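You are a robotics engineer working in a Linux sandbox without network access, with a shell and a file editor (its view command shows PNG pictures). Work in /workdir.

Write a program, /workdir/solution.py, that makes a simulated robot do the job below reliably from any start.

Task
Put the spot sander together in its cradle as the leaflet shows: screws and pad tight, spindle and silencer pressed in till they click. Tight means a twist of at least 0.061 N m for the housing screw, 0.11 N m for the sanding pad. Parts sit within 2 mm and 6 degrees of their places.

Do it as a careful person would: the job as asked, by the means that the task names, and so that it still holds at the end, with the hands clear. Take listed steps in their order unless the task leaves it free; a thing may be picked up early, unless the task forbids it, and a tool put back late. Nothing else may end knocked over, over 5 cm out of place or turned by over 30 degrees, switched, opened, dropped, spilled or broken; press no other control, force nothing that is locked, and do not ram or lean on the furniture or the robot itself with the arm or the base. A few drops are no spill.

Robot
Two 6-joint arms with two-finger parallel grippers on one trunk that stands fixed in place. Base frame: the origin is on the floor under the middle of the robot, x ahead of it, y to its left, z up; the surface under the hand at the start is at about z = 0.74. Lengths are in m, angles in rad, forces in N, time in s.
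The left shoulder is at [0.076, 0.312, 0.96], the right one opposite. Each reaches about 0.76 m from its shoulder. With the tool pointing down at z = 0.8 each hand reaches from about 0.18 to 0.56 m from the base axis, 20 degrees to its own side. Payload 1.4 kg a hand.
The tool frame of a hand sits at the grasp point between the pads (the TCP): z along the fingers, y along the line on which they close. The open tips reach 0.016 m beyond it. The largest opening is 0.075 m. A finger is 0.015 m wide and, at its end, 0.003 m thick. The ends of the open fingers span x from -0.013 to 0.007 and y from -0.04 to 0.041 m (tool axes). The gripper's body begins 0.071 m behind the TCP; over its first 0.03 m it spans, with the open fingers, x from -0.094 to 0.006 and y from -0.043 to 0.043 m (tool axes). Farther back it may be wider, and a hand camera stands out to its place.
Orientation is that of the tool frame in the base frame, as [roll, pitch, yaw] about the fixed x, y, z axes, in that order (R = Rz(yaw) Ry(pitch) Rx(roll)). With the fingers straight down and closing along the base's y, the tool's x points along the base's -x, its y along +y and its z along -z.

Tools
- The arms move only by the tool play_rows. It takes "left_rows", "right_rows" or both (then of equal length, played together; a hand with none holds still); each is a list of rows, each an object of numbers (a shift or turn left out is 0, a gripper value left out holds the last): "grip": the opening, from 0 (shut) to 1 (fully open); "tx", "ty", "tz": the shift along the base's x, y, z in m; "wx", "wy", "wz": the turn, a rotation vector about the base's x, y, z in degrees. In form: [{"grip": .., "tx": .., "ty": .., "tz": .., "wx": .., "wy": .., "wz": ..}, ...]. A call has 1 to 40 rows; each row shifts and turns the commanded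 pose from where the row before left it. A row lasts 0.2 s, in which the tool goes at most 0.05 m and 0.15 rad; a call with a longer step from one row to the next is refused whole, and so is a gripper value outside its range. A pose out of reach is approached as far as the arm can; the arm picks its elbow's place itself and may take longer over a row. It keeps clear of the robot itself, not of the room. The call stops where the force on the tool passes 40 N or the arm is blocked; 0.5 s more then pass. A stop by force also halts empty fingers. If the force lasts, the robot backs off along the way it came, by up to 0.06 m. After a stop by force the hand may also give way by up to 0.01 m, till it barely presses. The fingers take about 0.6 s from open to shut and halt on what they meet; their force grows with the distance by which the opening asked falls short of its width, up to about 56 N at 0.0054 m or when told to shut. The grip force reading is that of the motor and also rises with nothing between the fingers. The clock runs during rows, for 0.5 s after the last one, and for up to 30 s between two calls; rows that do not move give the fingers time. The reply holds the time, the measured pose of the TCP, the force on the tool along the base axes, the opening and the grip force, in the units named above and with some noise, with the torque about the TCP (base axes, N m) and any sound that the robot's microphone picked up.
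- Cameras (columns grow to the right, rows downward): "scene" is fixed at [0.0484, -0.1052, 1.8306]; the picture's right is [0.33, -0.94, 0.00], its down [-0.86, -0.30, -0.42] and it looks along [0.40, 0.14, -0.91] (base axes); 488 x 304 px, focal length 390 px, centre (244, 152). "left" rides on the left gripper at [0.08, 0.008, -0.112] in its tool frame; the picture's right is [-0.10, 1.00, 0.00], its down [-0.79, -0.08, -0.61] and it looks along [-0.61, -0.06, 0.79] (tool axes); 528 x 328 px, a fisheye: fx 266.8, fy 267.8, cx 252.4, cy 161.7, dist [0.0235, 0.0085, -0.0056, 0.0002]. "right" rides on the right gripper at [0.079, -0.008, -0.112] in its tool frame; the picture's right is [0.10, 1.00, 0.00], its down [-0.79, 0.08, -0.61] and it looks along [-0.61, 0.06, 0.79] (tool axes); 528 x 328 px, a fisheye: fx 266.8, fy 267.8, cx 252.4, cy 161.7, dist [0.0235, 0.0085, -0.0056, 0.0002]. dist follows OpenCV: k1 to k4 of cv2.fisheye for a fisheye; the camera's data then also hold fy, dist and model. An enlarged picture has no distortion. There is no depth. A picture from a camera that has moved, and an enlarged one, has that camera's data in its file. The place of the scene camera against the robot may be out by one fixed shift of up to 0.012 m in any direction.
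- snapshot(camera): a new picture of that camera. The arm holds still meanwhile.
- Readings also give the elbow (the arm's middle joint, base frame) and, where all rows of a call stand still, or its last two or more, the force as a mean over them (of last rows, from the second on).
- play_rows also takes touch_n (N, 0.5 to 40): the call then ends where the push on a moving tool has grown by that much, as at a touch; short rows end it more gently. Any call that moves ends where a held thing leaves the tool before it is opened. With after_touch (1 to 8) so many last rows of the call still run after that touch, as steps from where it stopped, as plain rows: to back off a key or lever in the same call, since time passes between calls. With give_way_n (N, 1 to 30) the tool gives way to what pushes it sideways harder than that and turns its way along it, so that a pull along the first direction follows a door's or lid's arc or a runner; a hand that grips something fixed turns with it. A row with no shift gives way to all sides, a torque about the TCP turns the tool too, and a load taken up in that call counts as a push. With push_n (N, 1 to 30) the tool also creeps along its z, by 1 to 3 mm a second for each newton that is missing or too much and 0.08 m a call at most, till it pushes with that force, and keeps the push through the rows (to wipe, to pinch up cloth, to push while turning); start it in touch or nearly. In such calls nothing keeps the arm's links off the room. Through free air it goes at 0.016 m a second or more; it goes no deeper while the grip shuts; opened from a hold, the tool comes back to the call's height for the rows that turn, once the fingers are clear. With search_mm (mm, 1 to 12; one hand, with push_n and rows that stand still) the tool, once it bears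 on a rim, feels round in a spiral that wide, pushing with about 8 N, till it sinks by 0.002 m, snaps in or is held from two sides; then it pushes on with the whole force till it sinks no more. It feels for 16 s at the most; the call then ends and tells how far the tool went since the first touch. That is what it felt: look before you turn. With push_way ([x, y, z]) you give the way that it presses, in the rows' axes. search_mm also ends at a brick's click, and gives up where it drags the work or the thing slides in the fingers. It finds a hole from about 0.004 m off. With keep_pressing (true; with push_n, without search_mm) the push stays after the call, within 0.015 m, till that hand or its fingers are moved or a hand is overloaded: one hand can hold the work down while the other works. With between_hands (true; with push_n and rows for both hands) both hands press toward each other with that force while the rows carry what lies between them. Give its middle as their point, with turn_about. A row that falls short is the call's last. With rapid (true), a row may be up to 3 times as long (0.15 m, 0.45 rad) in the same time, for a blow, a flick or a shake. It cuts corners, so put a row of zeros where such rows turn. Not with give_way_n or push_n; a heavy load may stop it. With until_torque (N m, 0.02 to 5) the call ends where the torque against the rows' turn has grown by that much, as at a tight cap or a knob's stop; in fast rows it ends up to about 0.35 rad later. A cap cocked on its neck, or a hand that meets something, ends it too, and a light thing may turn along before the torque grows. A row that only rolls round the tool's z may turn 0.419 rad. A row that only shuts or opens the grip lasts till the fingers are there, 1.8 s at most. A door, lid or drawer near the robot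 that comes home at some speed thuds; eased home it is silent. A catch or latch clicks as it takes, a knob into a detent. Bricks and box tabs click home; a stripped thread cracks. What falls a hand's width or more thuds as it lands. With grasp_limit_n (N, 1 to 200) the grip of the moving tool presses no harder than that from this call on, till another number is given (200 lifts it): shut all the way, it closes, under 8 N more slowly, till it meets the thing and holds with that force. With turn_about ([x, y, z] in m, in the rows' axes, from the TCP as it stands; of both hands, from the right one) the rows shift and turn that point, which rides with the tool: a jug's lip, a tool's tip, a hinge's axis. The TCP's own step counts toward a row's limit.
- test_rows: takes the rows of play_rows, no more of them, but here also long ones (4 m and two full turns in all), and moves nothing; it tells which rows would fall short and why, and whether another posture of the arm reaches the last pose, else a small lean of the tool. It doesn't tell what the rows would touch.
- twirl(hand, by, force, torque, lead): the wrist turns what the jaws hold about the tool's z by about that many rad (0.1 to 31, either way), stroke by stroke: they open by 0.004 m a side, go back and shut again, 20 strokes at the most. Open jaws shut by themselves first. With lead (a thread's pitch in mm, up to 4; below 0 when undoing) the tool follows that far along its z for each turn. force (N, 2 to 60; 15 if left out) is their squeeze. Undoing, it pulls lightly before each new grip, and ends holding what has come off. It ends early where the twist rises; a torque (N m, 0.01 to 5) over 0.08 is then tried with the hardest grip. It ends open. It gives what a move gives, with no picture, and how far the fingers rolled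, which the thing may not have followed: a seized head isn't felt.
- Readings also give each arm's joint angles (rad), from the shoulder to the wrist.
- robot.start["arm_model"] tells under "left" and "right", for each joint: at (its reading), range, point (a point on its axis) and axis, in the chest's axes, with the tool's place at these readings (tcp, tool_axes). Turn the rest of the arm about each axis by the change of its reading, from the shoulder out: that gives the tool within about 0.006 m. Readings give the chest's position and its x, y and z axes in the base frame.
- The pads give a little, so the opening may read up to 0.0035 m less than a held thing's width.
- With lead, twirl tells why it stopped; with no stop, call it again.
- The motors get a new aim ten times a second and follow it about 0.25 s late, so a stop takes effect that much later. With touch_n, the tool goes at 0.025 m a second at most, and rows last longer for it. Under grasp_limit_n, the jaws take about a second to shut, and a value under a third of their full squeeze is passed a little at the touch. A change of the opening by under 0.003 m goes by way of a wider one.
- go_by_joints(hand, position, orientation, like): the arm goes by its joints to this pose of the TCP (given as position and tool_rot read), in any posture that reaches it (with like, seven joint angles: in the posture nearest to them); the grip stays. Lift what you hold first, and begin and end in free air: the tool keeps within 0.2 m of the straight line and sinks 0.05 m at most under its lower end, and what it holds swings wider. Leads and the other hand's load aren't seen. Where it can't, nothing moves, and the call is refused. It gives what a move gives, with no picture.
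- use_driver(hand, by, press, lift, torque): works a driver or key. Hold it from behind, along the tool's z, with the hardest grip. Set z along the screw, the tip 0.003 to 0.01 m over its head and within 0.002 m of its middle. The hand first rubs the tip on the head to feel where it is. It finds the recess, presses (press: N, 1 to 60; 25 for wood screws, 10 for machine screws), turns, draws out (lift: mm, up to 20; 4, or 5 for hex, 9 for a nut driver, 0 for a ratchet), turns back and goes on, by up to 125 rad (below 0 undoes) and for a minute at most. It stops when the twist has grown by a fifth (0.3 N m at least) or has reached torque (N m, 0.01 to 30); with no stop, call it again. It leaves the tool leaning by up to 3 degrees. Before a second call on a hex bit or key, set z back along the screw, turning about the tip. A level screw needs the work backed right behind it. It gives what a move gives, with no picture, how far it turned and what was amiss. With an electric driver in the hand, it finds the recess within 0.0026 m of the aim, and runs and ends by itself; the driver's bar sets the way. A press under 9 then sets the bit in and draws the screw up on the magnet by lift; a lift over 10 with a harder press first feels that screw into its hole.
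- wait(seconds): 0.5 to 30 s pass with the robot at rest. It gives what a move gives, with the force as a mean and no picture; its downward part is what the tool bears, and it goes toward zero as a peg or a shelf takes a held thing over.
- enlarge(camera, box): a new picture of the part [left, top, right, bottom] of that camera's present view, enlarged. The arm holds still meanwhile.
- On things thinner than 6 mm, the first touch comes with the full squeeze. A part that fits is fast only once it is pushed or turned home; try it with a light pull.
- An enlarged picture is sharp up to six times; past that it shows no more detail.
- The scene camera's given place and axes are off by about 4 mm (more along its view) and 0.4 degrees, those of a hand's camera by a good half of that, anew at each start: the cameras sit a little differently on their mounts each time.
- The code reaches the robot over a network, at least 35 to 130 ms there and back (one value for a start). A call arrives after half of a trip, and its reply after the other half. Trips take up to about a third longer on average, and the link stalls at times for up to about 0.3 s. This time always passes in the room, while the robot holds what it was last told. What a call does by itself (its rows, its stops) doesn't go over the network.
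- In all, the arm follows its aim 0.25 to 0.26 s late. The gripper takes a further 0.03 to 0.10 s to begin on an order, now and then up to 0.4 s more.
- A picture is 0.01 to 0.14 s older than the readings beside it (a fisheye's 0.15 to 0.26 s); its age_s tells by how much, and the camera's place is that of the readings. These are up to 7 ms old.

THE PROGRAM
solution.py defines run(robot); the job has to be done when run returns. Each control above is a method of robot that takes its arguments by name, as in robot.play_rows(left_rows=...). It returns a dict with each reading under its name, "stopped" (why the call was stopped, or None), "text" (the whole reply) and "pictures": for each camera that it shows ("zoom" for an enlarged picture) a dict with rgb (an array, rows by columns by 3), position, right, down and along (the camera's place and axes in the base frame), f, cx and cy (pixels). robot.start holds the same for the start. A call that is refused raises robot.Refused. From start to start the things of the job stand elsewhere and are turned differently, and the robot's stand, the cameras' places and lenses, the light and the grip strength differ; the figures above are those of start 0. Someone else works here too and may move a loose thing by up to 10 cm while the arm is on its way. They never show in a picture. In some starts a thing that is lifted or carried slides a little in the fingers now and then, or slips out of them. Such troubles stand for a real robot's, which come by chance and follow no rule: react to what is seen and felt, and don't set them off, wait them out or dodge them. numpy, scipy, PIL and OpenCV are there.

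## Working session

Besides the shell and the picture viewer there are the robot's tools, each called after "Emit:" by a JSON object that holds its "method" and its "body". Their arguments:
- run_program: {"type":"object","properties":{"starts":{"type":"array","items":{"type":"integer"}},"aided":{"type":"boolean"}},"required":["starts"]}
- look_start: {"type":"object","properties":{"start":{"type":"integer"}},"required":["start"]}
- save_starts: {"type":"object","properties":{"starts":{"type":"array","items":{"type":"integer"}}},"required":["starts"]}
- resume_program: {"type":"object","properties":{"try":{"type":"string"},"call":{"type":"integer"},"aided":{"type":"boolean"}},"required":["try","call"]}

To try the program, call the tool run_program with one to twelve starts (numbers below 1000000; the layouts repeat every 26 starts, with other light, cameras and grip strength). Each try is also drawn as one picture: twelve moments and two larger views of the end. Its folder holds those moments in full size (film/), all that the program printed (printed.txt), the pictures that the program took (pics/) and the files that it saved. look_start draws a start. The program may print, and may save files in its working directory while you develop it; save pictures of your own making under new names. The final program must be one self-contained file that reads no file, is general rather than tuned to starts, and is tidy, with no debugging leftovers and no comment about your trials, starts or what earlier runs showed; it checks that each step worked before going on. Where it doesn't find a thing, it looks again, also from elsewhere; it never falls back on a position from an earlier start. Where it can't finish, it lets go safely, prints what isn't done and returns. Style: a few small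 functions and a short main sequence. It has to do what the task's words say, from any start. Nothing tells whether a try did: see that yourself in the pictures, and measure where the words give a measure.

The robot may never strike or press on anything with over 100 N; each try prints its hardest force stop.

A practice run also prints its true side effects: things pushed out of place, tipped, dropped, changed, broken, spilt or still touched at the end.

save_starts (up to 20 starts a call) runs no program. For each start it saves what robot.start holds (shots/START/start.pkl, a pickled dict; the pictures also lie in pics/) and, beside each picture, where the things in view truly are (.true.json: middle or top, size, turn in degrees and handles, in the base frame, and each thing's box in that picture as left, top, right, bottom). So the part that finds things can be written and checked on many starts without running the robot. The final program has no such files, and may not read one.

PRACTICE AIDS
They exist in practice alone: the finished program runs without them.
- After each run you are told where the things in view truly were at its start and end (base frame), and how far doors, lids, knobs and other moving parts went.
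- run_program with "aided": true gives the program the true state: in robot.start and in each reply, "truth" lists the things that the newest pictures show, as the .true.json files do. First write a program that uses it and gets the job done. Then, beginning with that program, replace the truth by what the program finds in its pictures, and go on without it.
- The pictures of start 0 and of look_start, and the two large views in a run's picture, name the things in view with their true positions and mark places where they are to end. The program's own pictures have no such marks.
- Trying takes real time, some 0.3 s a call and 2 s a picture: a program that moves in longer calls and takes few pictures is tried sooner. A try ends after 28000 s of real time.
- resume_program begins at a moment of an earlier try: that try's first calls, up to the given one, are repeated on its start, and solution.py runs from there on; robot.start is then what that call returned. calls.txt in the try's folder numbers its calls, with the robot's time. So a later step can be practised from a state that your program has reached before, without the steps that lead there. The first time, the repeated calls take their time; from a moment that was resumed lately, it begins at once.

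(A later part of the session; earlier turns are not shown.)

```bash
cd /workdir; ls; wc -l src/*.py tools/*.py
```

```text
old
pics
runs
shots
solution.py
src
start0
tools
v
   133 src/a_kin.py
   139 src/b_shape.py
   139 src/c_models.py
   208 src/d_vision.py
   245 src/e_arm.py
   159 src/f_plan.py
   158 src/g_bench.py
   254 src/h_hands.py
    78 src/i_steps.py
    15 tools/an1.py
    16 tools/an2.py
    17 tools/an3.py
    22 tools/an4.py
    16 tools/an5.py
    14 tools/an6.py
    19 tools/an7.py
     7 tools/an8.py
    31 tools/bp.py
    33 tools/cr.py
    92 tools/dev.py
    25 tools/e2.py
    36 tools/e3.py
    23 tools/e4.py
     6 tools/ed.py
    44 tools/ex.py
    83 tools/ff.py
    43 tools/ff2.py
    19 tools/kin0.py
    15 tools/lay.py
    18 tools/lay2.py
     9 tools/lays.py
    48 tools/lib.py
    14 tools/mont.py
    49 tools/pf.py
    33 tools/pf2.py
    16 tools/sim.py
    16 tools/t1.py
    10 tools/t2.py
     7 tools/t3.py
     8 tools/v1.py
    62 tools/x1.py
    19 tools/x2.py
    33 tools/x3.py
    19 tools/x4.py
    21 tools/x5.py
    29 tools/x6.py
    19 tools/x7.py
  2519 total
```

```bash
cd /workdir; cat src/a_kin.py src/b_shape.py src/c_models.py
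```

```text
from collections import namedtuple

import numpy as np
import cv2
from scipy.linalg import block_diag
from scipy.spatial import ConvexHull
from scipy.spatial.transform import Rotation

MM = 0.001
DEG = np.pi / 180
TABLE = 0.74
UP = np.array([0.0, 0.0, 1.0])


# ---------------------------------------------------------------- poses

def pose(p=(0, 0, 0), R=np.eye(3)):
    T = np.eye(4)
    T[:3, :3], T[:3, 3] = R, p
    return T


def rot(v):
    return cv2.Rodrigues(np.asarray(v, float))[0]


def rotvec(R):
    return Rotation.from_matrix(R[:3, :3]).as_rotvec()


def flat(x=0.0, y=0.0, z=0.0, yaw=0.0):
    return pose((x, y, z), rot((0, 0, yaw)))


def inv(T):
    return pose(-T[:3, :3].T @ T[:3, 3], T[:3, :3].T)


def carry(T, points):
    """Points in the frame of a pose, or of each of many poses, as points in the outer frame."""
    return np.asarray(points) @ T[..., :3, :3].swapaxes(-1, -2) + (T[:3, 3] if T.ndim == 2 else T[..., None, :3, 3])


def shifted(T, by):
    T = T.copy()
    T[..., :3, 3] += by
    return T


def nudged(T, d):
    """T shifted by d[:3] and turned about its own origin by d[3:]."""
    return pose(T[:3, 3] + d[:3], rot(d[3:]) @ T[:3, :3])


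def gap(A, B):
    """The nudge that takes A to B."""
    return np.r_[B[:3, 3] - A[:3, 3], rotvec(B[:3, :3] @ A[:3, :3].T)]


def yaw_of(T):
    return np.arctan2(T[1, 0] - T[0, 1], T[0, 0] + T[1, 1])


def wrap(a, period=2 * np.pi):
    return (a + period / 2) % period - period / 2


def unit(v):
    return v / np.maximum(np.linalg.norm(v, axis=-1, keepdims=True), 1e-12)


def tool(p, heading, lean):
    """Fingers down and closing level, their tips leant forward toward the heading."""
    return pose(p, rot((0, 0, heading)) @ rot((0, np.pi - lean, 0)))


# ---------------------------------------------------------------- the arm's linkage

SHOULDER = {'left': np.array([0.06, 0.3, 0.96]), 'right': np.array([0.06, -0.3, 0.96])}
UPPER, FORE, FORE_BEND, WRIST = 0.264, np.hypot(0.245, 0.06), np.arctan2(0.06, 0.245), 0.074
TCP_FROM_WRIST = np.array([0.044, 0.0, 0.1663])
LOW = np.array([-2.5, -1.535, 0.3, -1.535, -1.535, -2.059])
HIGH = np.array([2.5, 2.059, 3.054, 1.535, 1.535, 2.059])


def linkage(hand, q):
    """Tool pose, and a point and the axis of each joint."""
    R = rot((0, 0, q[0]))
    across = R[:, 1]
    shoulder = SHOULDER[hand] + 0.02 * R[:, 0]
    elbow = shoulder + R @ [UPPER * np.sin(q[1]), 0, UPPER * np.cos(q[1])]
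    slope = q[1] + q[2] - np.pi / 2
    fore = elbow + R @ [FORE * np.cos(slope - FORE_BEND), 0, -FORE * np.sin(slope - FORE_BEND)]
    R = R @ rot((0, slope + q[3], 0))
    wrist, swing = fore + WRIST * R[:, 0], R[:, 2]
    R = R @ rot((0, 0, q[4])) @ rot((0, np.pi / 2, 0)) @ rot((0, 0, q[5]))
    points = np.array([SHOULDER[hand], shoulder, elbow, fore, wrist, wrist])
    axes = np.array([UP, across, across, across, swing, R[:, 2]])
    return pose(wrist + R @ TCP_FROM_WRIST, R), points, axes


def forward(hand, q):
    return linkage(hand, q)[0]


def joints(hand, T):
    """Joint angles for tool poses; out of reach, the elbow's angle comes out under its range."""
    R = T[..., :3, :3]
    w = np.moveaxis(T[..., :3, 3] - R @ TCP_FROM_WRIST - SHOULDER[hand], -1, 0)
    turn = np.arctan2(w[1], w[0])
    c, s = np.cos(turn)[..., None], np.sin(turn)[..., None]
    ahead, aside = c * R[..., 0, :] + s * R[..., 1, :], c * R[..., 1, :] - s * R[..., 0, :]
    pitch, swing = np.arctan2(-R[..., 2, 2], ahead[..., 2]), np.arcsin(np.clip(aside[..., 2], -1, 1))
    out, up = np.hypot(w[0], w[1]) - 0.02 - WRIST * np.cos(pitch), w[2] + WRIST * np.sin(pitch)
    cos = (out ** 2 + up ** 2 - UPPER ** 2 - FORE ** 2) / (2 * UPPER * FORE)
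    bend = np.where(cos <= 1, np.arccos(np.clip(cos, -1, 1)), 1 - cos)
    lift = np.arctan2(out, up) - np.arctan2(FORE * np.sin(bend), UPPER + FORE * np.cos(bend))
    elbow = bend + FORE_BEND
    return np.stack([turn, lift, elbow, pitch + np.pi / 2 - lift - elbow, swing, np.arctan2(aside[..., 0], aside[..., 1])], -1)


def levers(q):
    """About how far out from each joint the weight beyond it hangs."""
    slope = q[..., 1] + q[..., 2] - np.pi / 2
    wrist = 0.12 * np.cos(slope + q[..., 3])
    elbow = wrist + FORE * np.cos(slope - FORE_BEND)
    none = 0 * wrist
    return np.stack([none, elbow + UPPER * np.sin(q[..., 1]), elbow, wrist, 0.05 * np.sin(q[..., 4]), none], -1)


def slack(q):
    """How far the nearest joint is from its end; negative out of reach."""
    return np.minimum(q - LOW, HIGH - q).min(-1)


# ---------------------------------------------------------------- shapes (built in mm, kept in m)

def polar(r, degrees):
    return r * np.cos(degrees * DEG), r * np.sin(degrees * DEG)


class Shape:
    """Solids and hollows for telling what hides what, and sample points along the edges."""

    def __init__(self, step=1.5):
        self.step, self.solids, self.tops, self.hollows, self.walls = step, [], [], [], []
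        self.points, self.tangents, self.dark = np.zeros((0, 3)), np.zeros((0, 3)), np.zeros((0, 3))
        self.low, self.high = np.full(3, np.inf), np.full(3, -np.inf)

    def _solid(self, solid, corners):
        self.solids.append(solid)
        self.tops.append(np.max(corners, 0)[2] * MM)
        self.low, self.high = np.min([self.low, *np.multiply(corners, MM)], 0), np.max([self.high, *np.multiply(corners, MM)], 0)

    @property
    def middle(self):
        return (self.low + self.high) / 2

    @property
    def radius(self):
        return np.hypot((self.high - self.low)[:2].max(), (self.high - self.low)[2]) / 2

    def _edge(self, points, tangents, dark=0.0):
        self.points = np.vstack([self.points, points * MM])
        self.tangents = np.vstack([self.tangents, np.broadcast_to(tangents, points.shape)])
        self.dark = np.vstack([self.dark, np.broadcast_to(dark, points.shape)])
        return self

    def line(self, a, b, dark=0.0):
        a, b = np.array(a, float), np.array(b, float)
        length = np.linalg.norm(b - a)
        end = min(0.9, length / 4)
        along = np.linspace(end, length - end, max(2, int(length / self.step)))
        return self._edge(a + np.outer(along / length, b - a), (b - a) / length, dark)

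    def ring(self, r, z, at=(0, 0), dark=0, gaps=None):
        """A circle; dark is 1 where its inside is the darker side, -1 where its outside is."""
        a = np.linspace(0, 2 * np.pi, max(14, int(2 * np.pi * r / self.step)), endpoint=False)
        if gaps is not None:
            a = a[np.abs(wrap(a, gaps[0])) * r > gaps[1]]
        out = np.c_[np.cos(a), np.sin(a), 0 * a]
        return self._edge(out * r + [*at, z], np.cross(UP, out), -dark * out)

    def disc(self, r, z0, z1, at=(0, 0), rims=(0, 1), wall=True):
        self._solid(np.array([*at, r, z0, z1]) * MM, [(at[0] - r, at[1] - r, z0), (at[0] + r, at[1] + r, z1)])
        for k in rims:
            self.ring(r, (z0, z1)[k], at)
        if wall:
            self.walls += [np.array([*at, r, z]) * MM for z in np.linspace(z0 + 1, z1 - 1, max(2, int((z1 - z0) / self.step)))]
        return self

    def bore(self, r, z0, z1, at=(0, 0), rims=(1,), dark=0):
        self.hollows.append(np.array([*at, r, z0, z1]) * MM)
        for k in rims:
            self.ring(r, (z0, z1)[k], at, dark * k)
        return self

    def box(self, size, z0, z1, at=(0, 0), turn=0, edges='tsb', hollow=False):
        R = rot((0, 0, turn * DEG))
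        c = np.array([[-1, -1, 0], [1, -1, 0], [1, 1, 0], [-1, 1, 0]]) * [size[0] / 2, size[1] / 2, 0] @ R.T + [*at, 0]
        normals = np.vstack([R.T, -R.T])
        half = np.array([size[0], size[1], z1 - z0]) / 2
        planes = np.c_[normals, (normals @ [*at, (z0 + z1) / 2] + np.r_[half, half]) * MM]
        if hollow:
            self.hollows.append(planes)
        else:
            self._solid(planes, np.vstack([c + z0 * UP, c + z1 * UP]))
        for a, b in zip(c, np.roll(c, 1, 0)):
            for kind, p, q in (('t', a + z1 * UP, b + z1 * UP), ('s', a + z0 * UP, a + z1 * UP), ('b', a + z0 * UP, b + z0 * UP)):
                if kind in edges:
                    self.line(p, q)
        return self

    def hull(self, corners):
        planes = np.unique(ConvexHull(np.array(corners, float) * MM).equations.round(7), axis=0)
        self._solid(planes * [1, 1, 1, -1], corners)
        return self

    def outline(self, eye):
        """Edge points, their tangents and dark sides, with the round walls' outlines as seen from the eye."""
        P, D = [self.points], [self.tangents]
        if self.walls:
            w = np.array(self.walls)
            to_eye = eye[:2] - w[:, :2]
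            facing = np.arctan2(to_eye[:, 1], to_eye[:, 0])
            spread = np.arccos(np.minimum(w[:, 2] / np.linalg.norm(to_eye, axis=1), 1))
            for a in (facing + spread, facing - spread):
                P.append(np.c_[w[:, 0] + w[:, 2] * np.cos(a), w[:, 1] + w[:, 2] * np.sin(a), w[:, 3]])
                D.append(np.tile(UP, (len(w), 1)))
        P = np.vstack(P)
        return P, np.vstack(D), np.vstack([self.dark, np.zeros((len(P) - len(self.dark), 3))])

    def distance(self, points, floor):
        """About how far each point lies outside those solids that stand higher than the floor."""
        found = np.full(points.shape[:-1], np.inf)
        for s in (s for s, top in zip(self.solids, self.tops) if top > floor):
            if s.ndim == 1:
                d = np.stack([np.hypot(points[..., 0] - s[0], points[..., 1] - s[1]) - s[2], s[3] - points[..., 2], points[..., 2] - s[4]], -1)
            else:
                d = points @ s[:, :3].T - s[:, 3]
            found = np.minimum(found, np.linalg.norm(np.maximum(d, 0), axis=-1) + np.minimum(d.max(-1), 0))
        return found

    def hides(self, points, eye, grow):
        """Which of the points the shape, grown by that much, hides from the eye."""
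        rays = eye - points
        hidden = np.zeros(len(points), bool)
        hollows = [passage(h, points, rays, max(-grow, 0) + 1e-5) for h in self.hollows]
        for solid in self.solids:
            a, b = passage(solid, points, rays, grow)
            a = np.maximum(a, 0)
            if (a < b).any():
                for _ in range(2):
                    for enter, leave in hollows:
                        a = np.where((enter <= a) & (a < leave), leave, a)
                hidden |= a < np.minimum(b, 1)
        return hidden


def passage(solid, points, rays, grow):
    """Where rays enter and leave an upright cylinder (x, y, r, z0, z1) or a body bounded by planes."""
    a, b = np.full(len(points), -np.inf), np.full(len(points), np.inf)
    if solid.ndim == 1:
        p, d = points[:, :2] - solid[:2], rays[:, :2]
        dd, pd = (d * d).sum(1) + 1e-18, (p * d).sum(1)
        root = np.sqrt(np.maximum(pd ** 2 - dd * ((p * p).sum(1) - (solid[2] + grow) ** 2), 0))
        a, b = (-pd - root) / dd, (-pd + root) / dd
        solid = np.array([[0, 0, 1, solid[4]], [0, 0, -1, -solid[3]]])
    speed = rays @ solid[:, :3].T + 1e-15
    t = (solid[:, 3] + grow - points @ solid[:, :3].T) / speed
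    return (np.maximum(a, np.where(speed < 0, t, -np.inf).max(1)),
            np.minimum(b, np.where(speed > 0, t, np.inf).min(1)))


# ---------------------------------------------------------------- the bench and the parts
# The bench frame stands on the table under the sander's axis, with the handle along -y.

PINS = [polar(23.5, a) for a in (30, 150)]
SCREW_HOLES = [polar(32.8, a) for a in (90, 210, 330)]
SILENCER_HOLE = (0, -66.05)
VANE_PLACES, SCREW_PLACES = (-68, -34, 0, 34, 68), (100, 68, 36)


def cradle_shape():
    s = Shape(2.5).box((119.5, 169.6), 0, 11.1, (0, -15), edges='t')
    for side in (-1, 1):
        s.ring(3.9, 12.4, (48 * side, 58.2)).ring(3.9, 12.4, (48 * side, -88.4))
        s.box((13.7, 23.8), 12.5, 33.7, (21.63 * side, -68.05))
    for a in (90, 200, 340):
        s.box((15.74, 27.8), 12.5, 33.7, polar(46.65, a), a)
    return s


def head_shape():
    s = Shape(2.0).disc(38, 12, 38, rims=(1,), wall=False).bore(14.2, 35, 38, rims=(0, 1)).bore(6.45, 20, 35)
    for at in SCREW_HOLES:
        s.bore(2.5, 20, 38, at, dark=1)
    for at in PINS:
        s.disc(1.8, 38, 71, at, rims=())
    s.box((28, 46.8), 12, 36.6, (0, -60.5), edges='t').bore(5.26, 20, 36.6, SILENCER_HOLE, dark=1)
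    return s.box((7.5, 7.2), 38, 45, (0, -34.5), edges='').box((18, 50), 14, 34, (0, -108), edges='')


def pinned_shape(height):
    s = Shape().disc(27.9, 0, height)
    for at in PINS:
        s.bore(2.2, 0, height, at, dark=1)
    return s


def rotor_shape():
    s = Shape(1).disc(16, 2, 22, rims=()).disc(9, 0, 2, rims=(), wall=False).bore(6.33, 0, 22, dark=1)
    s.ring(16, 2, gaps=(72 * DEG, 2.4)).ring(16, 22, gaps=(72 * DEG, 2.4))
    for a in range(0, 360, 72):
        R = rot((0, 0, a * DEG))
        s.box((9, 3.56), 0, 22, polar(12.64, a), a, edges='', hollow=True)
        s.line(R @ [8.14, -1.78, 22], R @ [8.14, 1.78, 22], R[:, 0])
        for y in (-1.78, 1.78):
            s.line(R @ [8.14, y, 22], R @ [15.9, y, 22], -np.sign(y) * R[:, 1]).line(R @ [15.9, y, 2], R @ [15.9, y, 22])
    return s


def housing_shape():
    s = Shape(2).disc(38, 0, 44).disc(18, 44, 55.6).bore(6.63, 0, 55.6, dark=1).bore(28.3, -1, 40, rims=())
    for at in SCREW_HOLES:
        s.bore(2.44, 0, 44, at, dark=1)
    for side in (-1, 1):
        s.line((1.6 * side, -19, 44.1), (1.6 * side, -37.5, 44.1), (side, 0, 0))
    return s


def rack_shapes():
    vanes = Shape(2).box((24, 170), 0, 13.7, edges='ts')
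    for y in VANE_PLACES:
        vanes.box((8.2, 3.6), 7, 14, (0, y), edges='t', hollow=True)
    screws = Shape(2.5).box((40, 240), 0, 45, edges='ts').bore(6.5, 0, 45, (0, -65), dark=1).bore(5.5, 36, 45, (0, -2), dark=1)
    for y in SCREW_PLACES:
        screws.bore(2.8, 9, 45, (0, y), dark=1)
    return vanes, screws, Shape(2.5).box((36, 170), 0, 44.3, edges='ts').bore(4.5, 36, 44.3, (0, 45), dark=1)


CRADLE, HEAD = cradle_shape(), head_shape()
VANE_RACK, SCREW_RACK, PAD_RACK = rack_shapes()
HEX_KEY = Shape().box((30, 74), 104, 130, (0, -53), edges='').disc(5, 40, 110, (0, -53), rims=(), wall=False)
LEAFLET = Shape().hull([(x, y, z) for x, z in ((180, 0), (270, 285), (350, 0)) for y in (-290, 200)])
TRUNK = Shape().box((390, 900), -100, 140, edges='')

BEARING = Shape(1).disc(13.85, 0, 8).bore(6.6, 0, 8, rims=(0, 1)).ring(11.9, 8, dark=1).ring(8.6, 8, dark=-1)
BRONZE_PLATE = pinned_shape(8).bore(9.5, 0, 8)
GREY_PLATE = pinned_shape(8).bore(14.45, 3, 8, rims=(0, 1)).bore(6.75, 0, 3)
CYLINDER = pinned_shape(20).bore(18.86, 0, 20, (0, -2), rims=(0, 1))
ROTOR, HOUSING = rotor_shape(), housing_shape()
VANE = Shape(0.8).box((7.5, 2.9), 0, 19)
SCREW = Shape(0.8).disc(2.4, 0, 50.2, rims=()).disc(4, 50.2, 55)
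SPINDLE = Shape().disc(6, 6, 62, rims=()).disc(4.5, 0, 6, rims=(), wall=False).disc(20, 62, 76).bore(4.5, 66, 76, dark=1)
SILENCER = Shape(1).disc(5, 0, 9, rims=(0,)).disc(8, 9, 13.3).disc(6.95, 13.3, 28.5, rims=(1,))
PAD = Shape(2).disc(4, 0, 15, rims=()).disc(31, 15, 27)


# ---------------------------------------------------------------- the hand, in the tool frame

FINGER_SECTIONS = np.array([(16, 5.6, -4.5, 2.2), (3, 6.9, -14.6, 4.6), (-12, 7.6, -26, 7), (-25, 8.2, -37, 11.5),
                            (-45, 9.2, -58, 19), (-60, 10, -94, 23)])


def finger_shape(side):
    """A finger with its pad at y = 0. A section is its z, the x of its two edges and its thickness."""
    s = Shape(1)
    corners = np.array([[(x, y * side, z) for x in (front, back) for y in (0, thick)] for z, front, back, thick in FINGER_SECTIONS])
    for a, b in zip(corners, corners[1:]):
        s.hull(np.vstack([a, b]))
    outer = np.array([(6.3, 3.18, 14.8), (6.9, 4.88, 3), (7.3, 6.05, -5), (7.6, 6.92, -12), (8.2, 11.45, -25)])
    inner = np.array([(5.6, 0.53, 16), (-4.5, 0.16, 16), (-23, 0.16, -8), (-36, 0.96, -25)])
    for points, dark in ((outer * (1, side, 1), -side), (inner * (1, side, 1), side)):
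            s.line(a, b, (0, dark, 0))
    for _ in range(3):
        s.line((5.6, 0.3 * side, 16), (5.6, 1.3 * side, 16), -UP)
    return s


FINGERS = {side: finger_shape(side) for side in (-1, 1)}
PALM = Shape().box((112, 100), -78, -56, (-40, 0), edges='').disc(32, -200, -78, (-44, 0), rims=(), wall=False)
CAMERA = Shape().box((110, 40), -136, -102, (48, 0), edges='')
LINK = Shape().disc(55, -50, 50)


def fingers(width):
    return [(FINGERS[side], flat(y=side * width / 2)) for side in (-1, 1)]


def finger_balls():
    """Balls (x, y, z, radius) that fill the finger on the +y side."""
    balls = []
    for z in (15, 13, 10.5, 8, 5, 2, -1, -4, -8, -12, -17, -22, -28, -35, -43, -52):
        front, back, thick = (np.interp(-z, -FINGER_SECTIONS[:, 0], FINGER_SECTIONS[:, k]) for k in (1, 2, 3))
        r = min(thick / 2, 5)
        for y in {r, thick - r}:
            balls += [(x, y, z, r) for x in np.linspace(front - r, back + r, int((front - back) / max(2.2, 1.3 * r)) + 1)]
    return np.array(balls) * MM


FINGER_BALLS = finger_balls()
PALM_BALLS = np.array([(x, y, -68, 12) for x in range(0, -91, -15) for y in range(-48, 49, 16)]
                      + [(x, 0, -122, 10) for x in range(-5, 76, 10)] + [(85, y, -118, 16) for y in (-8, 8)]
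                      + [(-44, 0, z, 40) for z in (-110, -140, -170, -200)]) * MM


def hand_balls(width):
    finger = FINGER_BALLS + [0, width / 2, 0, 0]
    return np.vstack([finger, finger * [1, -1, 1, 1], PALM_BALLS])
```

```bash
cd /workdir; cat src/d_vision.py src/e_arm.py
```

```text
# ---------------------------------------------------------------- fitting shapes to pictures

def camera_pose(picture):
    axes = np.array([picture['right'], picture['down'], picture['along']]).T
    return pose(picture['position'], Rotation.from_matrix(axes).as_matrix())


def hidden_from(eye, points, blockers):
    hidden = np.zeros(len(points), bool)
    for shape, T, grow in blockers if len(points) else ():
        own, own_eye = carry(inv(T), points), carry(inv(T), eye)
        rays = own_eye - own
        nearest = own + rays * np.clip(((shape.middle - own) * rays).sum(1) / (rays * rays).sum(1), 0, 1)[:, None]
        near = np.linalg.norm(nearest - shape.middle, axis=1) < np.linalg.norm(shape.high - shape.low) / 2 + 2 * abs(grow)
        near &= ~hidden
        if near.any():
            hidden[near] = shape.hides(own[near], own_eye, grow)
    return hidden


class View:
    """An undistorted picture, its camera's pose, and what blocks its sight as (shape, pose, margin)."""

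    def __init__(self, picture, T=None):
        self.rgb, self.f = picture['rgb'], picture['f']
        self.centre = np.array([picture['cx'], picture['cy']]) - 0.5
        self.T = camera_pose(picture) if T is None else T
        self.size = np.array(self.rgb.shape[1::-1])
        self.tone = cv2.GaussianBlur(np.log(self.rgb.astype(np.float32) + 25), (0, 0), 0.7)
        self.blockers = []

    def shift(self, change):
        self.T = change @ self.T
        self.blockers = [(shape, change @ T, grow) for shape, T, grow in self.blockers]

    def pixels(self, points):
        p = carry(inv(self.T), points)
        return p[..., :2] / np.maximum(p[..., 2:], 1e-3) * self.f + self.centre

    def rays(self, pixels):
        p = (np.asarray(pixels, float) - self.centre) / self.f
        return np.concatenate([p, np.ones_like(p[..., :1])], -1) @ self.T[:3, :3].T

    def inside(self, pixels, margin):
        return ((pixels > margin) & (pixels < self.size - 1 - margin)).all(-1)

    def blocked(self, points, blockers):
        return hidden_from(self.T[:3, 3], points, blockers)

    def edges(self, group, T, margin=3):
        """The edge samples of a group of (shape, pose) at T that this view should show, in T's frame."""
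        placed = [(shape, T @ at, -0.12 * MM) for shape, at in group]
        found = []
        for shape, at in group:
            P, D, dark = shape.outline(carry(inv(T @ at), self.T[:3, 3]))
            found.append(np.stack([carry(at, P), D @ at[:3, :3].T, dark @ at[:3, :3].T], 1))
        found = np.vstack(found)
        found = found[self.inside(self.pixels(carry(T, found[:, 0])), margin)]
        return found[~self.blocked(carry(T, found[:, 0]), placed + self.blockers)]

    def project(self, samples, T):
        """Pixels of edge samples, their normals (toward the dark side, if known) and whether that is known."""
        X = carry(T, samples[:, 0])
        uv = self.pixels(X)
        along = unit(self.pixels(X + 1e-4 * samples[:, 1] @ T[:3, :3].T) - uv)
        normal = np.c_[-along[:, 1], along[:, 0]]
        side = np.sign(((self.pixels(X + 1e-4 * samples[:, 2] @ T[:3, :3].T) - uv) * normal).sum(1).round(9))
        return uv, normal * np.where(side == 0, 1, side)[:, None], side != 0

    def sample(self, image, pixels):
        pixels = pixels.astype(np.float32)
        return cv2.remap(image, pixels[..., 0], pixels[..., 1], cv2.INTER_LINEAR, borderMode=cv2.BORDER_REPLICATE)

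    def nearest_edges(self, uv, normal, signed, reach):
        """For each sample, the offset along its normal of the likeliest edge, and that edge's clarity (0 to 1)."""
        steps = np.arange(-np.ceil(reach) - 2, np.ceil(reach) + 3)
        line = uv[:, None] + steps[:, None] * normal[:, None]
        along = np.c_[normal[:, 1], -normal[:, 0]][:, None]
        tone = sum(self.sample(self.tone, line + k * along) for k in (-1.5, 0, 1.5)) / 3
        slope = tone[:, 2:] - tone[:, :-2]
        strength = np.linalg.norm(slope, axis=2)
        strength *= ~(signed[:, None] & (slope.sum(2) > 0))
        left, mid, right = strength[:, :-2], strength[:, 1:-1], strength[:, 2:]
        offset = steps[2:-2] + 0.5 * (left - right) / np.minimum(left - 2 * mid + right, -1e-6)
        clarity = np.where((mid >= left) & (mid > right) & (mid > FAINT_EDGE), mid / (mid + CLEAR_EDGE), 0)
        best = (clarity * np.exp(-0.7 * np.minimum(offset / reach, 9) ** 2)).argmax(1)[:, None]
        clarity = np.take_along_axis(clarity, best, 1)[:, 0]
        return np.where(clarity > 0, np.take_along_axis(offset, best, 1)[:, 0], 99), clarity

    def edge_maps(self):
        """How clearly an edge runs through each pixel, for eight directions, at half size."""
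        if not hasattr(self, 'maps'):
            half = cv2.resize(self.tone, None, fx=0.5, fy=0.5, interpolation=cv2.INTER_AREA)
            gx, gy = cv2.Sobel(half, -1, 1, 0) / 4, cv2.Sobel(half, -1, 0, 1) / 4
            whole = np.sqrt((gx ** 2 + gy ** 2).sum(2)) + 1e-6
            self.maps = []
            for a in np.arange(8) * np.pi / 8:
                part = np.linalg.norm(gx * np.cos(a) + gy * np.sin(a), axis=2).astype(np.float32)
                self.maps.append(cv2.GaussianBlur((part / whole) ** 6 * whole ** 2 / (whole ** 2 + 0.02), (0, 0), 0.8))
        return self.maps


FAINT_EDGE, CLEAR_EDGE = 0.035, 0.12


def best_shifts(view, group, T, reach, count=1):
    """The shifts in the picture, up to reach pixels, that lay most of the group's edges on edges."""
    samples = view.edges(group, T, -reach / 2)
    if len(samples) < 10:
        return [np.zeros(2)]
    uv, normal, _ = view.project(samples[::1 + len(samples) // 500], T)
    r = int(reach / 2) + 1
    pad = 2 * r + 1
    maps = [np.pad(m, pad, constant_values=0.15) for m in view.edge_maps()]
    bins = np.round(np.arctan2(normal[:, 1], normal[:, 0]) * 8 / np.pi).astype(int) % 8
    score = np.zeros((2 * r + 1, 2 * r + 1), np.float32)
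    for (x, y), k in zip(np.round(uv / 2 - 0.25).astype(int) + pad, bins):
        score += maps[k][y - r:y + r + 1, x - r:x + r + 1]
    peaks = np.argwhere(score == cv2.dilate(score, np.ones((7, 7))))
    return 2.0 * (peaks[np.argsort(-score[tuple(peaks.T)])[:count], ::-1] - r)


def swung(view, T, shift):
    """T turned about the camera so that it moves by that shift in the picture."""
    eye = view.T[:3, 3]
    at = np.clip(view.pixels(T[:3, 3]), 0, view.size)
    a, b = unit(view.rays([at, at + shift]))
    R = rot(np.cross(a, b))
    return pose(eye + R @ (T[:3, 3] - eye), R @ T[:3, :3])


def doubt(shift, turn):
    """The covariance of a pose that is known to so many mm and degrees."""
    return np.diag(np.r_[np.broadcast_to(shift, 3) * MM, np.broadcast_to(turn, 3) * DEG] ** 2)


Fit = namedtuple('Fit', 'T cov match count')


def fit(views, group, T, cov, reaches=(8, 5, 3, 2), prior=None):
    """Refines the pose of a group of shapes on the edges in the views. match is the share of edges found.

    A seventh unknown, the group's size, keeps a small thing's distance from being trusted too much.
    """
    prior, stiffness = T if prior is None else prior, block_diag(np.linalg.inv(cov), 1)
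    H, hits = stiffness, np.zeros(0)
    size = max((shape.high - shape.low)[:2].min() for shape, _ in group)
    for k, reach in enumerate(reaches):
        if k in (0, len(reaches) - 2):
            seen = [(view, view.edges(group, T)) for view in views]
            seen = [(view, samples) for view, samples in seen if len(samples) > 3]
        if not seen:
            break
        rows, offsets, clarity = [], [], []
        for view, samples in seen:
            uv, normal, signed = view.project(samples, T)
            offset, clear = view.nearest_edges(uv, normal, signed, reach)
            X = carry(T, samples[:, 0])
            p = carry(inv(view.T), X)
            pull = np.c_[normal, -(normal * p[:, :2]).sum(1) / p[:, 2]] * view.f / p[:, 2:] @ view.T[:3, :3].T
            rows.append(np.c_[pull, np.cross(X - T[:3, 3], pull)])
            offsets.append(offset)
            clarity.append(clear)
        J, offset, clarity = np.vstack(rows), np.concatenate(offsets), np.concatenate(clarity)
        J = np.c_[J, J[:, :3] @ (T[:3, 3] - views[0].T[:3, 3]) * SIZE_NOISE / size]
        d, home = np.zeros(7), np.r_[gap(T, prior), 0]
        for width in (1.0, 0.6, 0.4, 0.35):
            w = clarity / (1 + ((offset - J @ d) / (width * reach)) ** 2) ** 2 / EDGE_NOISE ** 2
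            H = J.T @ (J * w[:, None]) + stiffness
            d = np.linalg.solve(H, J.T @ (w * offset) + stiffness @ home)
        hits = np.exp(-0.5 * (offset - J @ d) ** 2) * np.minimum(clarity * 2, 1)
        T = nudged(T, d[:6])
    return Fit(T, np.linalg.inv(H)[:6, :6], hits.mean() if len(hits) else 0.0, len(hits))


EDGE_NOISE, SIZE_NOISE = 1.5, 0.12 * MM


def best_turn(view, group, T, period):
    """T turned about its own z to where the group's holes, slots and marks show best."""
    def score(turned):
        samples = marks[~view.blocked(carry(turned, marks[:, 0]), view.blockers)]
        if len(samples) == 0:
            return 0
        offset, clarity = view.nearest_edges(*view.project(samples, turned), 4)
        return (clarity * np.exp(-0.5 * (offset / 2.5) ** 2)).sum() / (len(samples) + 0.2 * len(marks))
    shape = group[0][0]
    marks = np.stack([shape.points, shape.tangents, shape.dark], 1)
    marks = marks[shape.dark.any(1) & (np.hypot(*shape.points[:, :2].T) > 7.5 * MM)]
    return max((T @ flat(yaw=a) for a in np.arange(0, period, 1.5 * DEG)), key=score)


def search(view, group, T, cov, reach, period=0, enough=0.8):
    """The best fit of a group within reach (m) of T, at any turn if it has a period."""
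    pixels = min(reach * view.f / np.linalg.norm(T[:3, 3] - view.T[:3, 3]), 260)
    best = None
    for shift in best_shifts(view, group, T, pixels, 6):
        start = pose(swung(view, T, shift)[:3, 3], T[:3, :3])
        found = fit([view], group, start, cov, (12, 8, 5, 3, 2), T)
        for _ in range(2 if period else 0):
            found = fit([view], group, best_turn(view, group, found.T, period), cov, (8, 5, 3, 2))
        if best is None or found.match > best.match:
            best = found
        if best.match > enough:
            break
    return best


# ---------------------------------------------------------------- an arm and where its hand truly is

class Trouble(Exception):
    """A step did not work."""


class Calibration:
    """A Kalman filter for the errors of an arm's readings.

    Its state: for each joint an offset, a passing error, a gain, a sag and a backlash; then the place of
    the base in the bench frame and a turn of the camera on its mount.
    """
    PASSING = np.array([1.5, 1.5, 2.5, 4, 2.5, 4]) * 1e-3
    USUAL = np.array([0, 0.9, 1.5, 0.6, 0, 0])
    BACKLASH = np.array([2.9, 1.5, 1.8, 2, 2, 2.4]) * 1e-3

    def __init__(self, hand, base):
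        self.hand, self.lash = hand, np.zeros(6)
        self.x = np.r_[np.zeros(12), [-0.025] * 6, np.zeros(6), -self.BACKLASH, base, np.zeros(3)]
        self.P = np.diag(np.r_[[0.05] * 6, self.PASSING, [0.012] * 6, 0, [0.05] * 4, 0, [0.0007] * 6,
                               0.008, 0.008, 0.004, [0.004] * 3] ** 2)

    @property
    def base(self):
        return self.x[30:33]

    def terms(self, q, lash):
        return np.ones(6), np.ones(6), q - self.USUAL, levers(q), self.lash if lash is None else lash

    def true_joints(self, q, lash=None):
        return q + sum(term * x for term, x in zip(self.terms(q, lash), self.x[:30].reshape(5, 6)))

    def true_pose(self, q):
        return shifted(forward(self.hand, self.true_joints(q)), self.base)

    def read_joints(self, T, lash=None):
        """What the joints read with the tool truly at T."""
        true = q = joints(self.hand, shifted(T, -self.base))
        for _ in range(3):
            q = q + true - self.true_joints(q, lash)
        return q

    def lash_after(self, change):
        return np.clip(self.lash + change / self.BACKLASH, -1, 1)

    def moved(self, change):
        self.lash = self.lash_after(change)
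        keep = np.ones(len(self.x))
        keep[6:12] = np.exp(-np.linalg.norm(change) / 0.4 - 0.02)
        self.x, self.P = self.x * keep, self.P * np.outer(keep, keep)
        self.P[6:12, 6:12] += np.diag((1 - keep[6:12] ** 2) * self.PASSING ** 2)

    def effect(self, q, camera, p):
        """How each state shifts and turns what the camera places at p."""
        _, points, axes = linkage(self.hand, self.true_joints(q))
        about_joints = np.vstack([np.cross(axes, p - points - self.base).T, axes.T])
        about_camera = np.vstack([np.cross(camera[:3, :3].T, p - camera[:3, 3]).T, camera[:3, :3]])
        return np.hstack([*(about_joints * term for term in self.terms(q, None)), np.eye(6, 3), about_camera])

    def correct(self, q, camera, seen, known, cov):
        """Learns from a fit of a thing whose pose is known to cov, and returns the thing's likeliest pose."""
        H = self.effect(q, camera, seen.T[:3, 3])
        weight = np.linalg.inv(H @ self.P @ H.T + 2 * seen.cov + doubt(0.1, 0.1) + cov)
        miss, gain = gap(seen.T, known), self.P @ H.T @ weight
        self.x, self.P = self.x + gain @ miss, self.P - gain @ H @ self.P
        return nudged(known, -cov @ weight @ miss)


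def fisheye_pixel(picture, d):
    off_axis = np.hypot(d[0], d[1])
    a = np.arctan2(off_axis, d[2])
    r = a * np.polyval([*picture['dist'][::-1], 1], a * a) / max(off_axis, 1e-9)
    return np.array([picture['cx'] + picture['f'] * r * d[0], picture['cy'] + picture['fy'] * r * d[1]])


class Arm:
    """An arm. It comes to every exact place from above and with each joint from the same side, so that
    friction and backlash always leave about the same lead between a joint's aim and its reading."""
    SIDES = np.array([-1, 1, 1, -1, -1, -1])
    ASIDE = np.array([14, 12, 14, 4, 11, 13]) * 1e-3
    STIFFNESS = np.array([80, 80, 80, 10, 10, 10])

    def __init__(self, robot, hand, base):
        self.robot, self.hand, self.model = robot, hand, Calibration(hand, base)
        self.q, self.held, self.in_hand, self.heard = None, None, None, ''
        self.lead = self.SIDES * np.array([2.5, 5, 3, 3, 1.5, 3]) * 1e-3
        self.take(robot.start)
        self.aim = forward(hand, self.q)
        self.lens = self.mount = inv(self.aim) @ camera_pose(robot.start['pictures'][hand])
        self.optics = {k: robot.start['pictures'][hand][k] for k in ('f', 'fy', 'cx', 'cy', 'dist')}

    def take(self, reply):
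        h = self.hand
        q = joints(h, pose(reply[h + '_position'], Rotation.from_euler('xyz', reply[h + '_tool_rot']).as_matrix()))
        if self.q is not None:
            self.model.moved(q - self.q)
        self.q, self.pinned, self.width = q, None, reply[h + '_grip_width']
        self.heard += ' '.join(line for line in reply.get('text', '').splitlines() if line.startswith('heard'))
        return reply

    @property
    def T(self):
        return self.pinned if self.pinned is not None else self.model.true_pose(self.q)

    @property
    def camera(self):
        return self.T @ self.lens @ pose(R=rot(self.model.x[33:]))

    def slack(self, T):
        q = self.model.read_joints(T)
        return np.minimum(slack(q), slack(self.model.true_joints(q)))

    def bearing(self, p):
        """The direction in which the arm reaches out to p."""
        out = p - self.model.base - SHOULDER[self.hand]
        return np.arctan2(out[1], out[0])

    def play(self, aims, width=None, **options):
        """Plays a row for each commanded pose."""
        for first in range(0, len(aims), 40):
            rows = []
            for aim in aims[first:first + 40]:
                d = gap(self.aim, aim)
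                shift, turn = d[:3].round(4), (d[3:] / DEG).round(1)
                self.aim = nudged(self.aim, np.r_[shift, turn * DEG])
                rows.append(dict(zip(('tx', 'ty', 'tz', 'wx', 'wy', 'wz'), np.r_[shift, turn].tolist())))
                if width is not None:
                    rows[-1]['grip'] = float(np.clip(width / WIDEST, 0, 1))
            reply = self.take(self.robot.play_rows(**{self.hand + '_rows': rows}, **options))
            if reply['stopped']:
                self.aim = forward(self.hand, self.q)
                break
        return reply

    def grip(self, width, **options):
        return self.play([self.aim], width, **options)

    def strain(self, q, force):
        """How far the joints' aims must lead for the fingertips to bear on something with that force."""
        T, points, axes = linkage(self.hand, self.model.true_joints(q))
        return np.cross(axes, carry(T, [0, 0, 0.013]) - points) @ force / self.STIFFNESS

    def aim_for(self, T):
        q = self.model.read_joints(T, self.SIDES)
        return q + self.lead + self.strain(q, UP * (self.held.weight if self.held else 0))

    def move(self, aims, step=0.04, **options):
        """Goes through these joint aims, in rows at most a step long."""
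        aims = [joints(self.hand, self.aim), *aims]
        return self.play([T for a, b in zip(aims, aims[1:]) for T in sweep(self.hand, a, b, step)], **options)

    def go(self, *poses, **options):
        return self.move([self.aim_for(T) for T in (*poses, poses[-1])], **options)

    def drop(self, T, fine=False):
        """Joint aims that come down to T from a little higher. In a fine drop the shoulder does not turn."""
        q = self.aim_for(T)
        up = self.aim_for(shifted(T, 0.008 * UP)) - q
        aside = -self.SIDES * self.ASIDE * (np.arange(6) >= fine)
        return [q + up + aside, q + up + aside, q + up, q + 0.6 * up, q + 0.3 * up, q, q]

    def wiggle(self, size):
        """Circles ever wider with the wrist about the present aim."""
        q, turns = joints(self.hand, self.aim), np.arange(1, 25) * np.pi / 4
        self.move([q + size * (0.3 + 0.7 * a / turns[-1]) * np.array([0, 0, 0, np.cos(a), np.sin(a), np.sin(a / 1.5)])
                   for a in turns] + [q])

    def change_for(self, T, fine=False):
        """The change of the joints that takes the tool to T; a fine one leaves the shoulder's turn to the wrist."""
        change = self.model.read_joints(T) - self.model.read_joints(self.T)
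        if not fine:
            return change
        _, points, axes = linkage(self.hand, self.q)
        tip = carry(forward(self.hand, self.q) @ self.in_hand, [0, 0, 0])
        J = np.vstack([np.cross(axes, tip - points).T / (0.1 * MM), axes.T / (0.5 * DEG)])
        return np.r_[0, np.linalg.lstsq(J[:, 1:], J @ change, rcond=None)[0]]

    def settle(self, T, within=1.5 * MM, height=1.5 * MM, tries=5):
        """Comes to T by the readings."""
        for k in range(tries):
            self.move(self.drop(T), 0.02)
            miss = gap(self.T, T)
            self.lead += np.clip(self.change_for(T), -0.012, 0.012) * (0.5 if k else 0.8)
            if np.hypot(*miss[:2]) < within and abs(miss[2]) < height:
                return True
        return False

    def body(self):
        """The hand's shapes, each with its pose."""
        return [(shape, self.T @ at) for shape, at in fingers(self.width) + [(PALM, np.eye(4))]]

    def limbs(self):
        """The whole arm as obstacles to the other."""
        _, points, _ = linkage(self.hand, self.model.true_joints(self.q))
        line = [a + (b - a) * k for a, b in ((points[2], points[3]), (points[3], points[4])) for k in (0, 0.25, 0.5, 0.75)]
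        return self.body() + [(CAMERA, self.T)] + [(LINK, pose(p + self.model.base)) for p in line]

    def look(self, p, radius):
        """An enlarged picture of the ball of that radius around p."""
        d = carry(inv(self.camera), p)
        half = np.clip(self.optics['f'] * radius / np.linalg.norm(d), 30, 150)
        middle = np.clip(fisheye_pixel(self.optics, d), half, np.array([528, 328]) - half)
        picture = self.robot.enlarge(camera=self.hand, box=np.r_[middle - half, middle + half].tolist())['pictures']['zoom']
        view = View(picture, self.camera)
        view.blockers = [(shape, T, 1.2 * MM) for shape, T in self.body()]
        return view

    def learn(self, view, seen, known, cov=np.zeros((6, 6))):
        """Corrects the arm's errors, and the view's pose, by a fit in that view."""
        before, self.pinned = self.camera, None
        T = self.model.correct(self.q, view.T, seen, known, cov)
        view.shift(self.camera @ inv(before))
        return T

    def pin(self, view, T):
        """Takes the view's exact pose, and with it the tool's until the arm moves."""
        change = T @ inv(view.T)
        self.pinned = change @ self.T
        view.shift(change)

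    def find_fingers(self):
        """Places the camera against the open fingers."""
        view = self.look(carry(self.T, [0, 0, -0.003]), 0.058)
        view.T, view.blockers, group = self.mount, [], fingers(self.width)
        found = search(view, group, np.eye(4), doubt(5, 0.2), 0.009)
        if found.match > 0.6:
            self.lens = inv(found.T) @ self.mount
        return found.match > 0.6


WIDEST = 0.075


def sweep(hand, a, b, step):
    """Tool poses along the straight way between two sets of joint angles, at most a step apart."""
    count = 1
    while True:
        poses = [forward(hand, a + (b - a) * k / count) for k in range(count + 1)]
        gaps = np.array([gap(A, B) for A, B in zip(poses, poses[1:])])
        most = max(np.linalg.norm(gaps[:, :3], axis=1).max() / step, np.linalg.norm(gaps[:, 3:], axis=1).max() / 0.14)
        if most <= 1:
            return poses[1:]
        count = int(count * most) + 1
```

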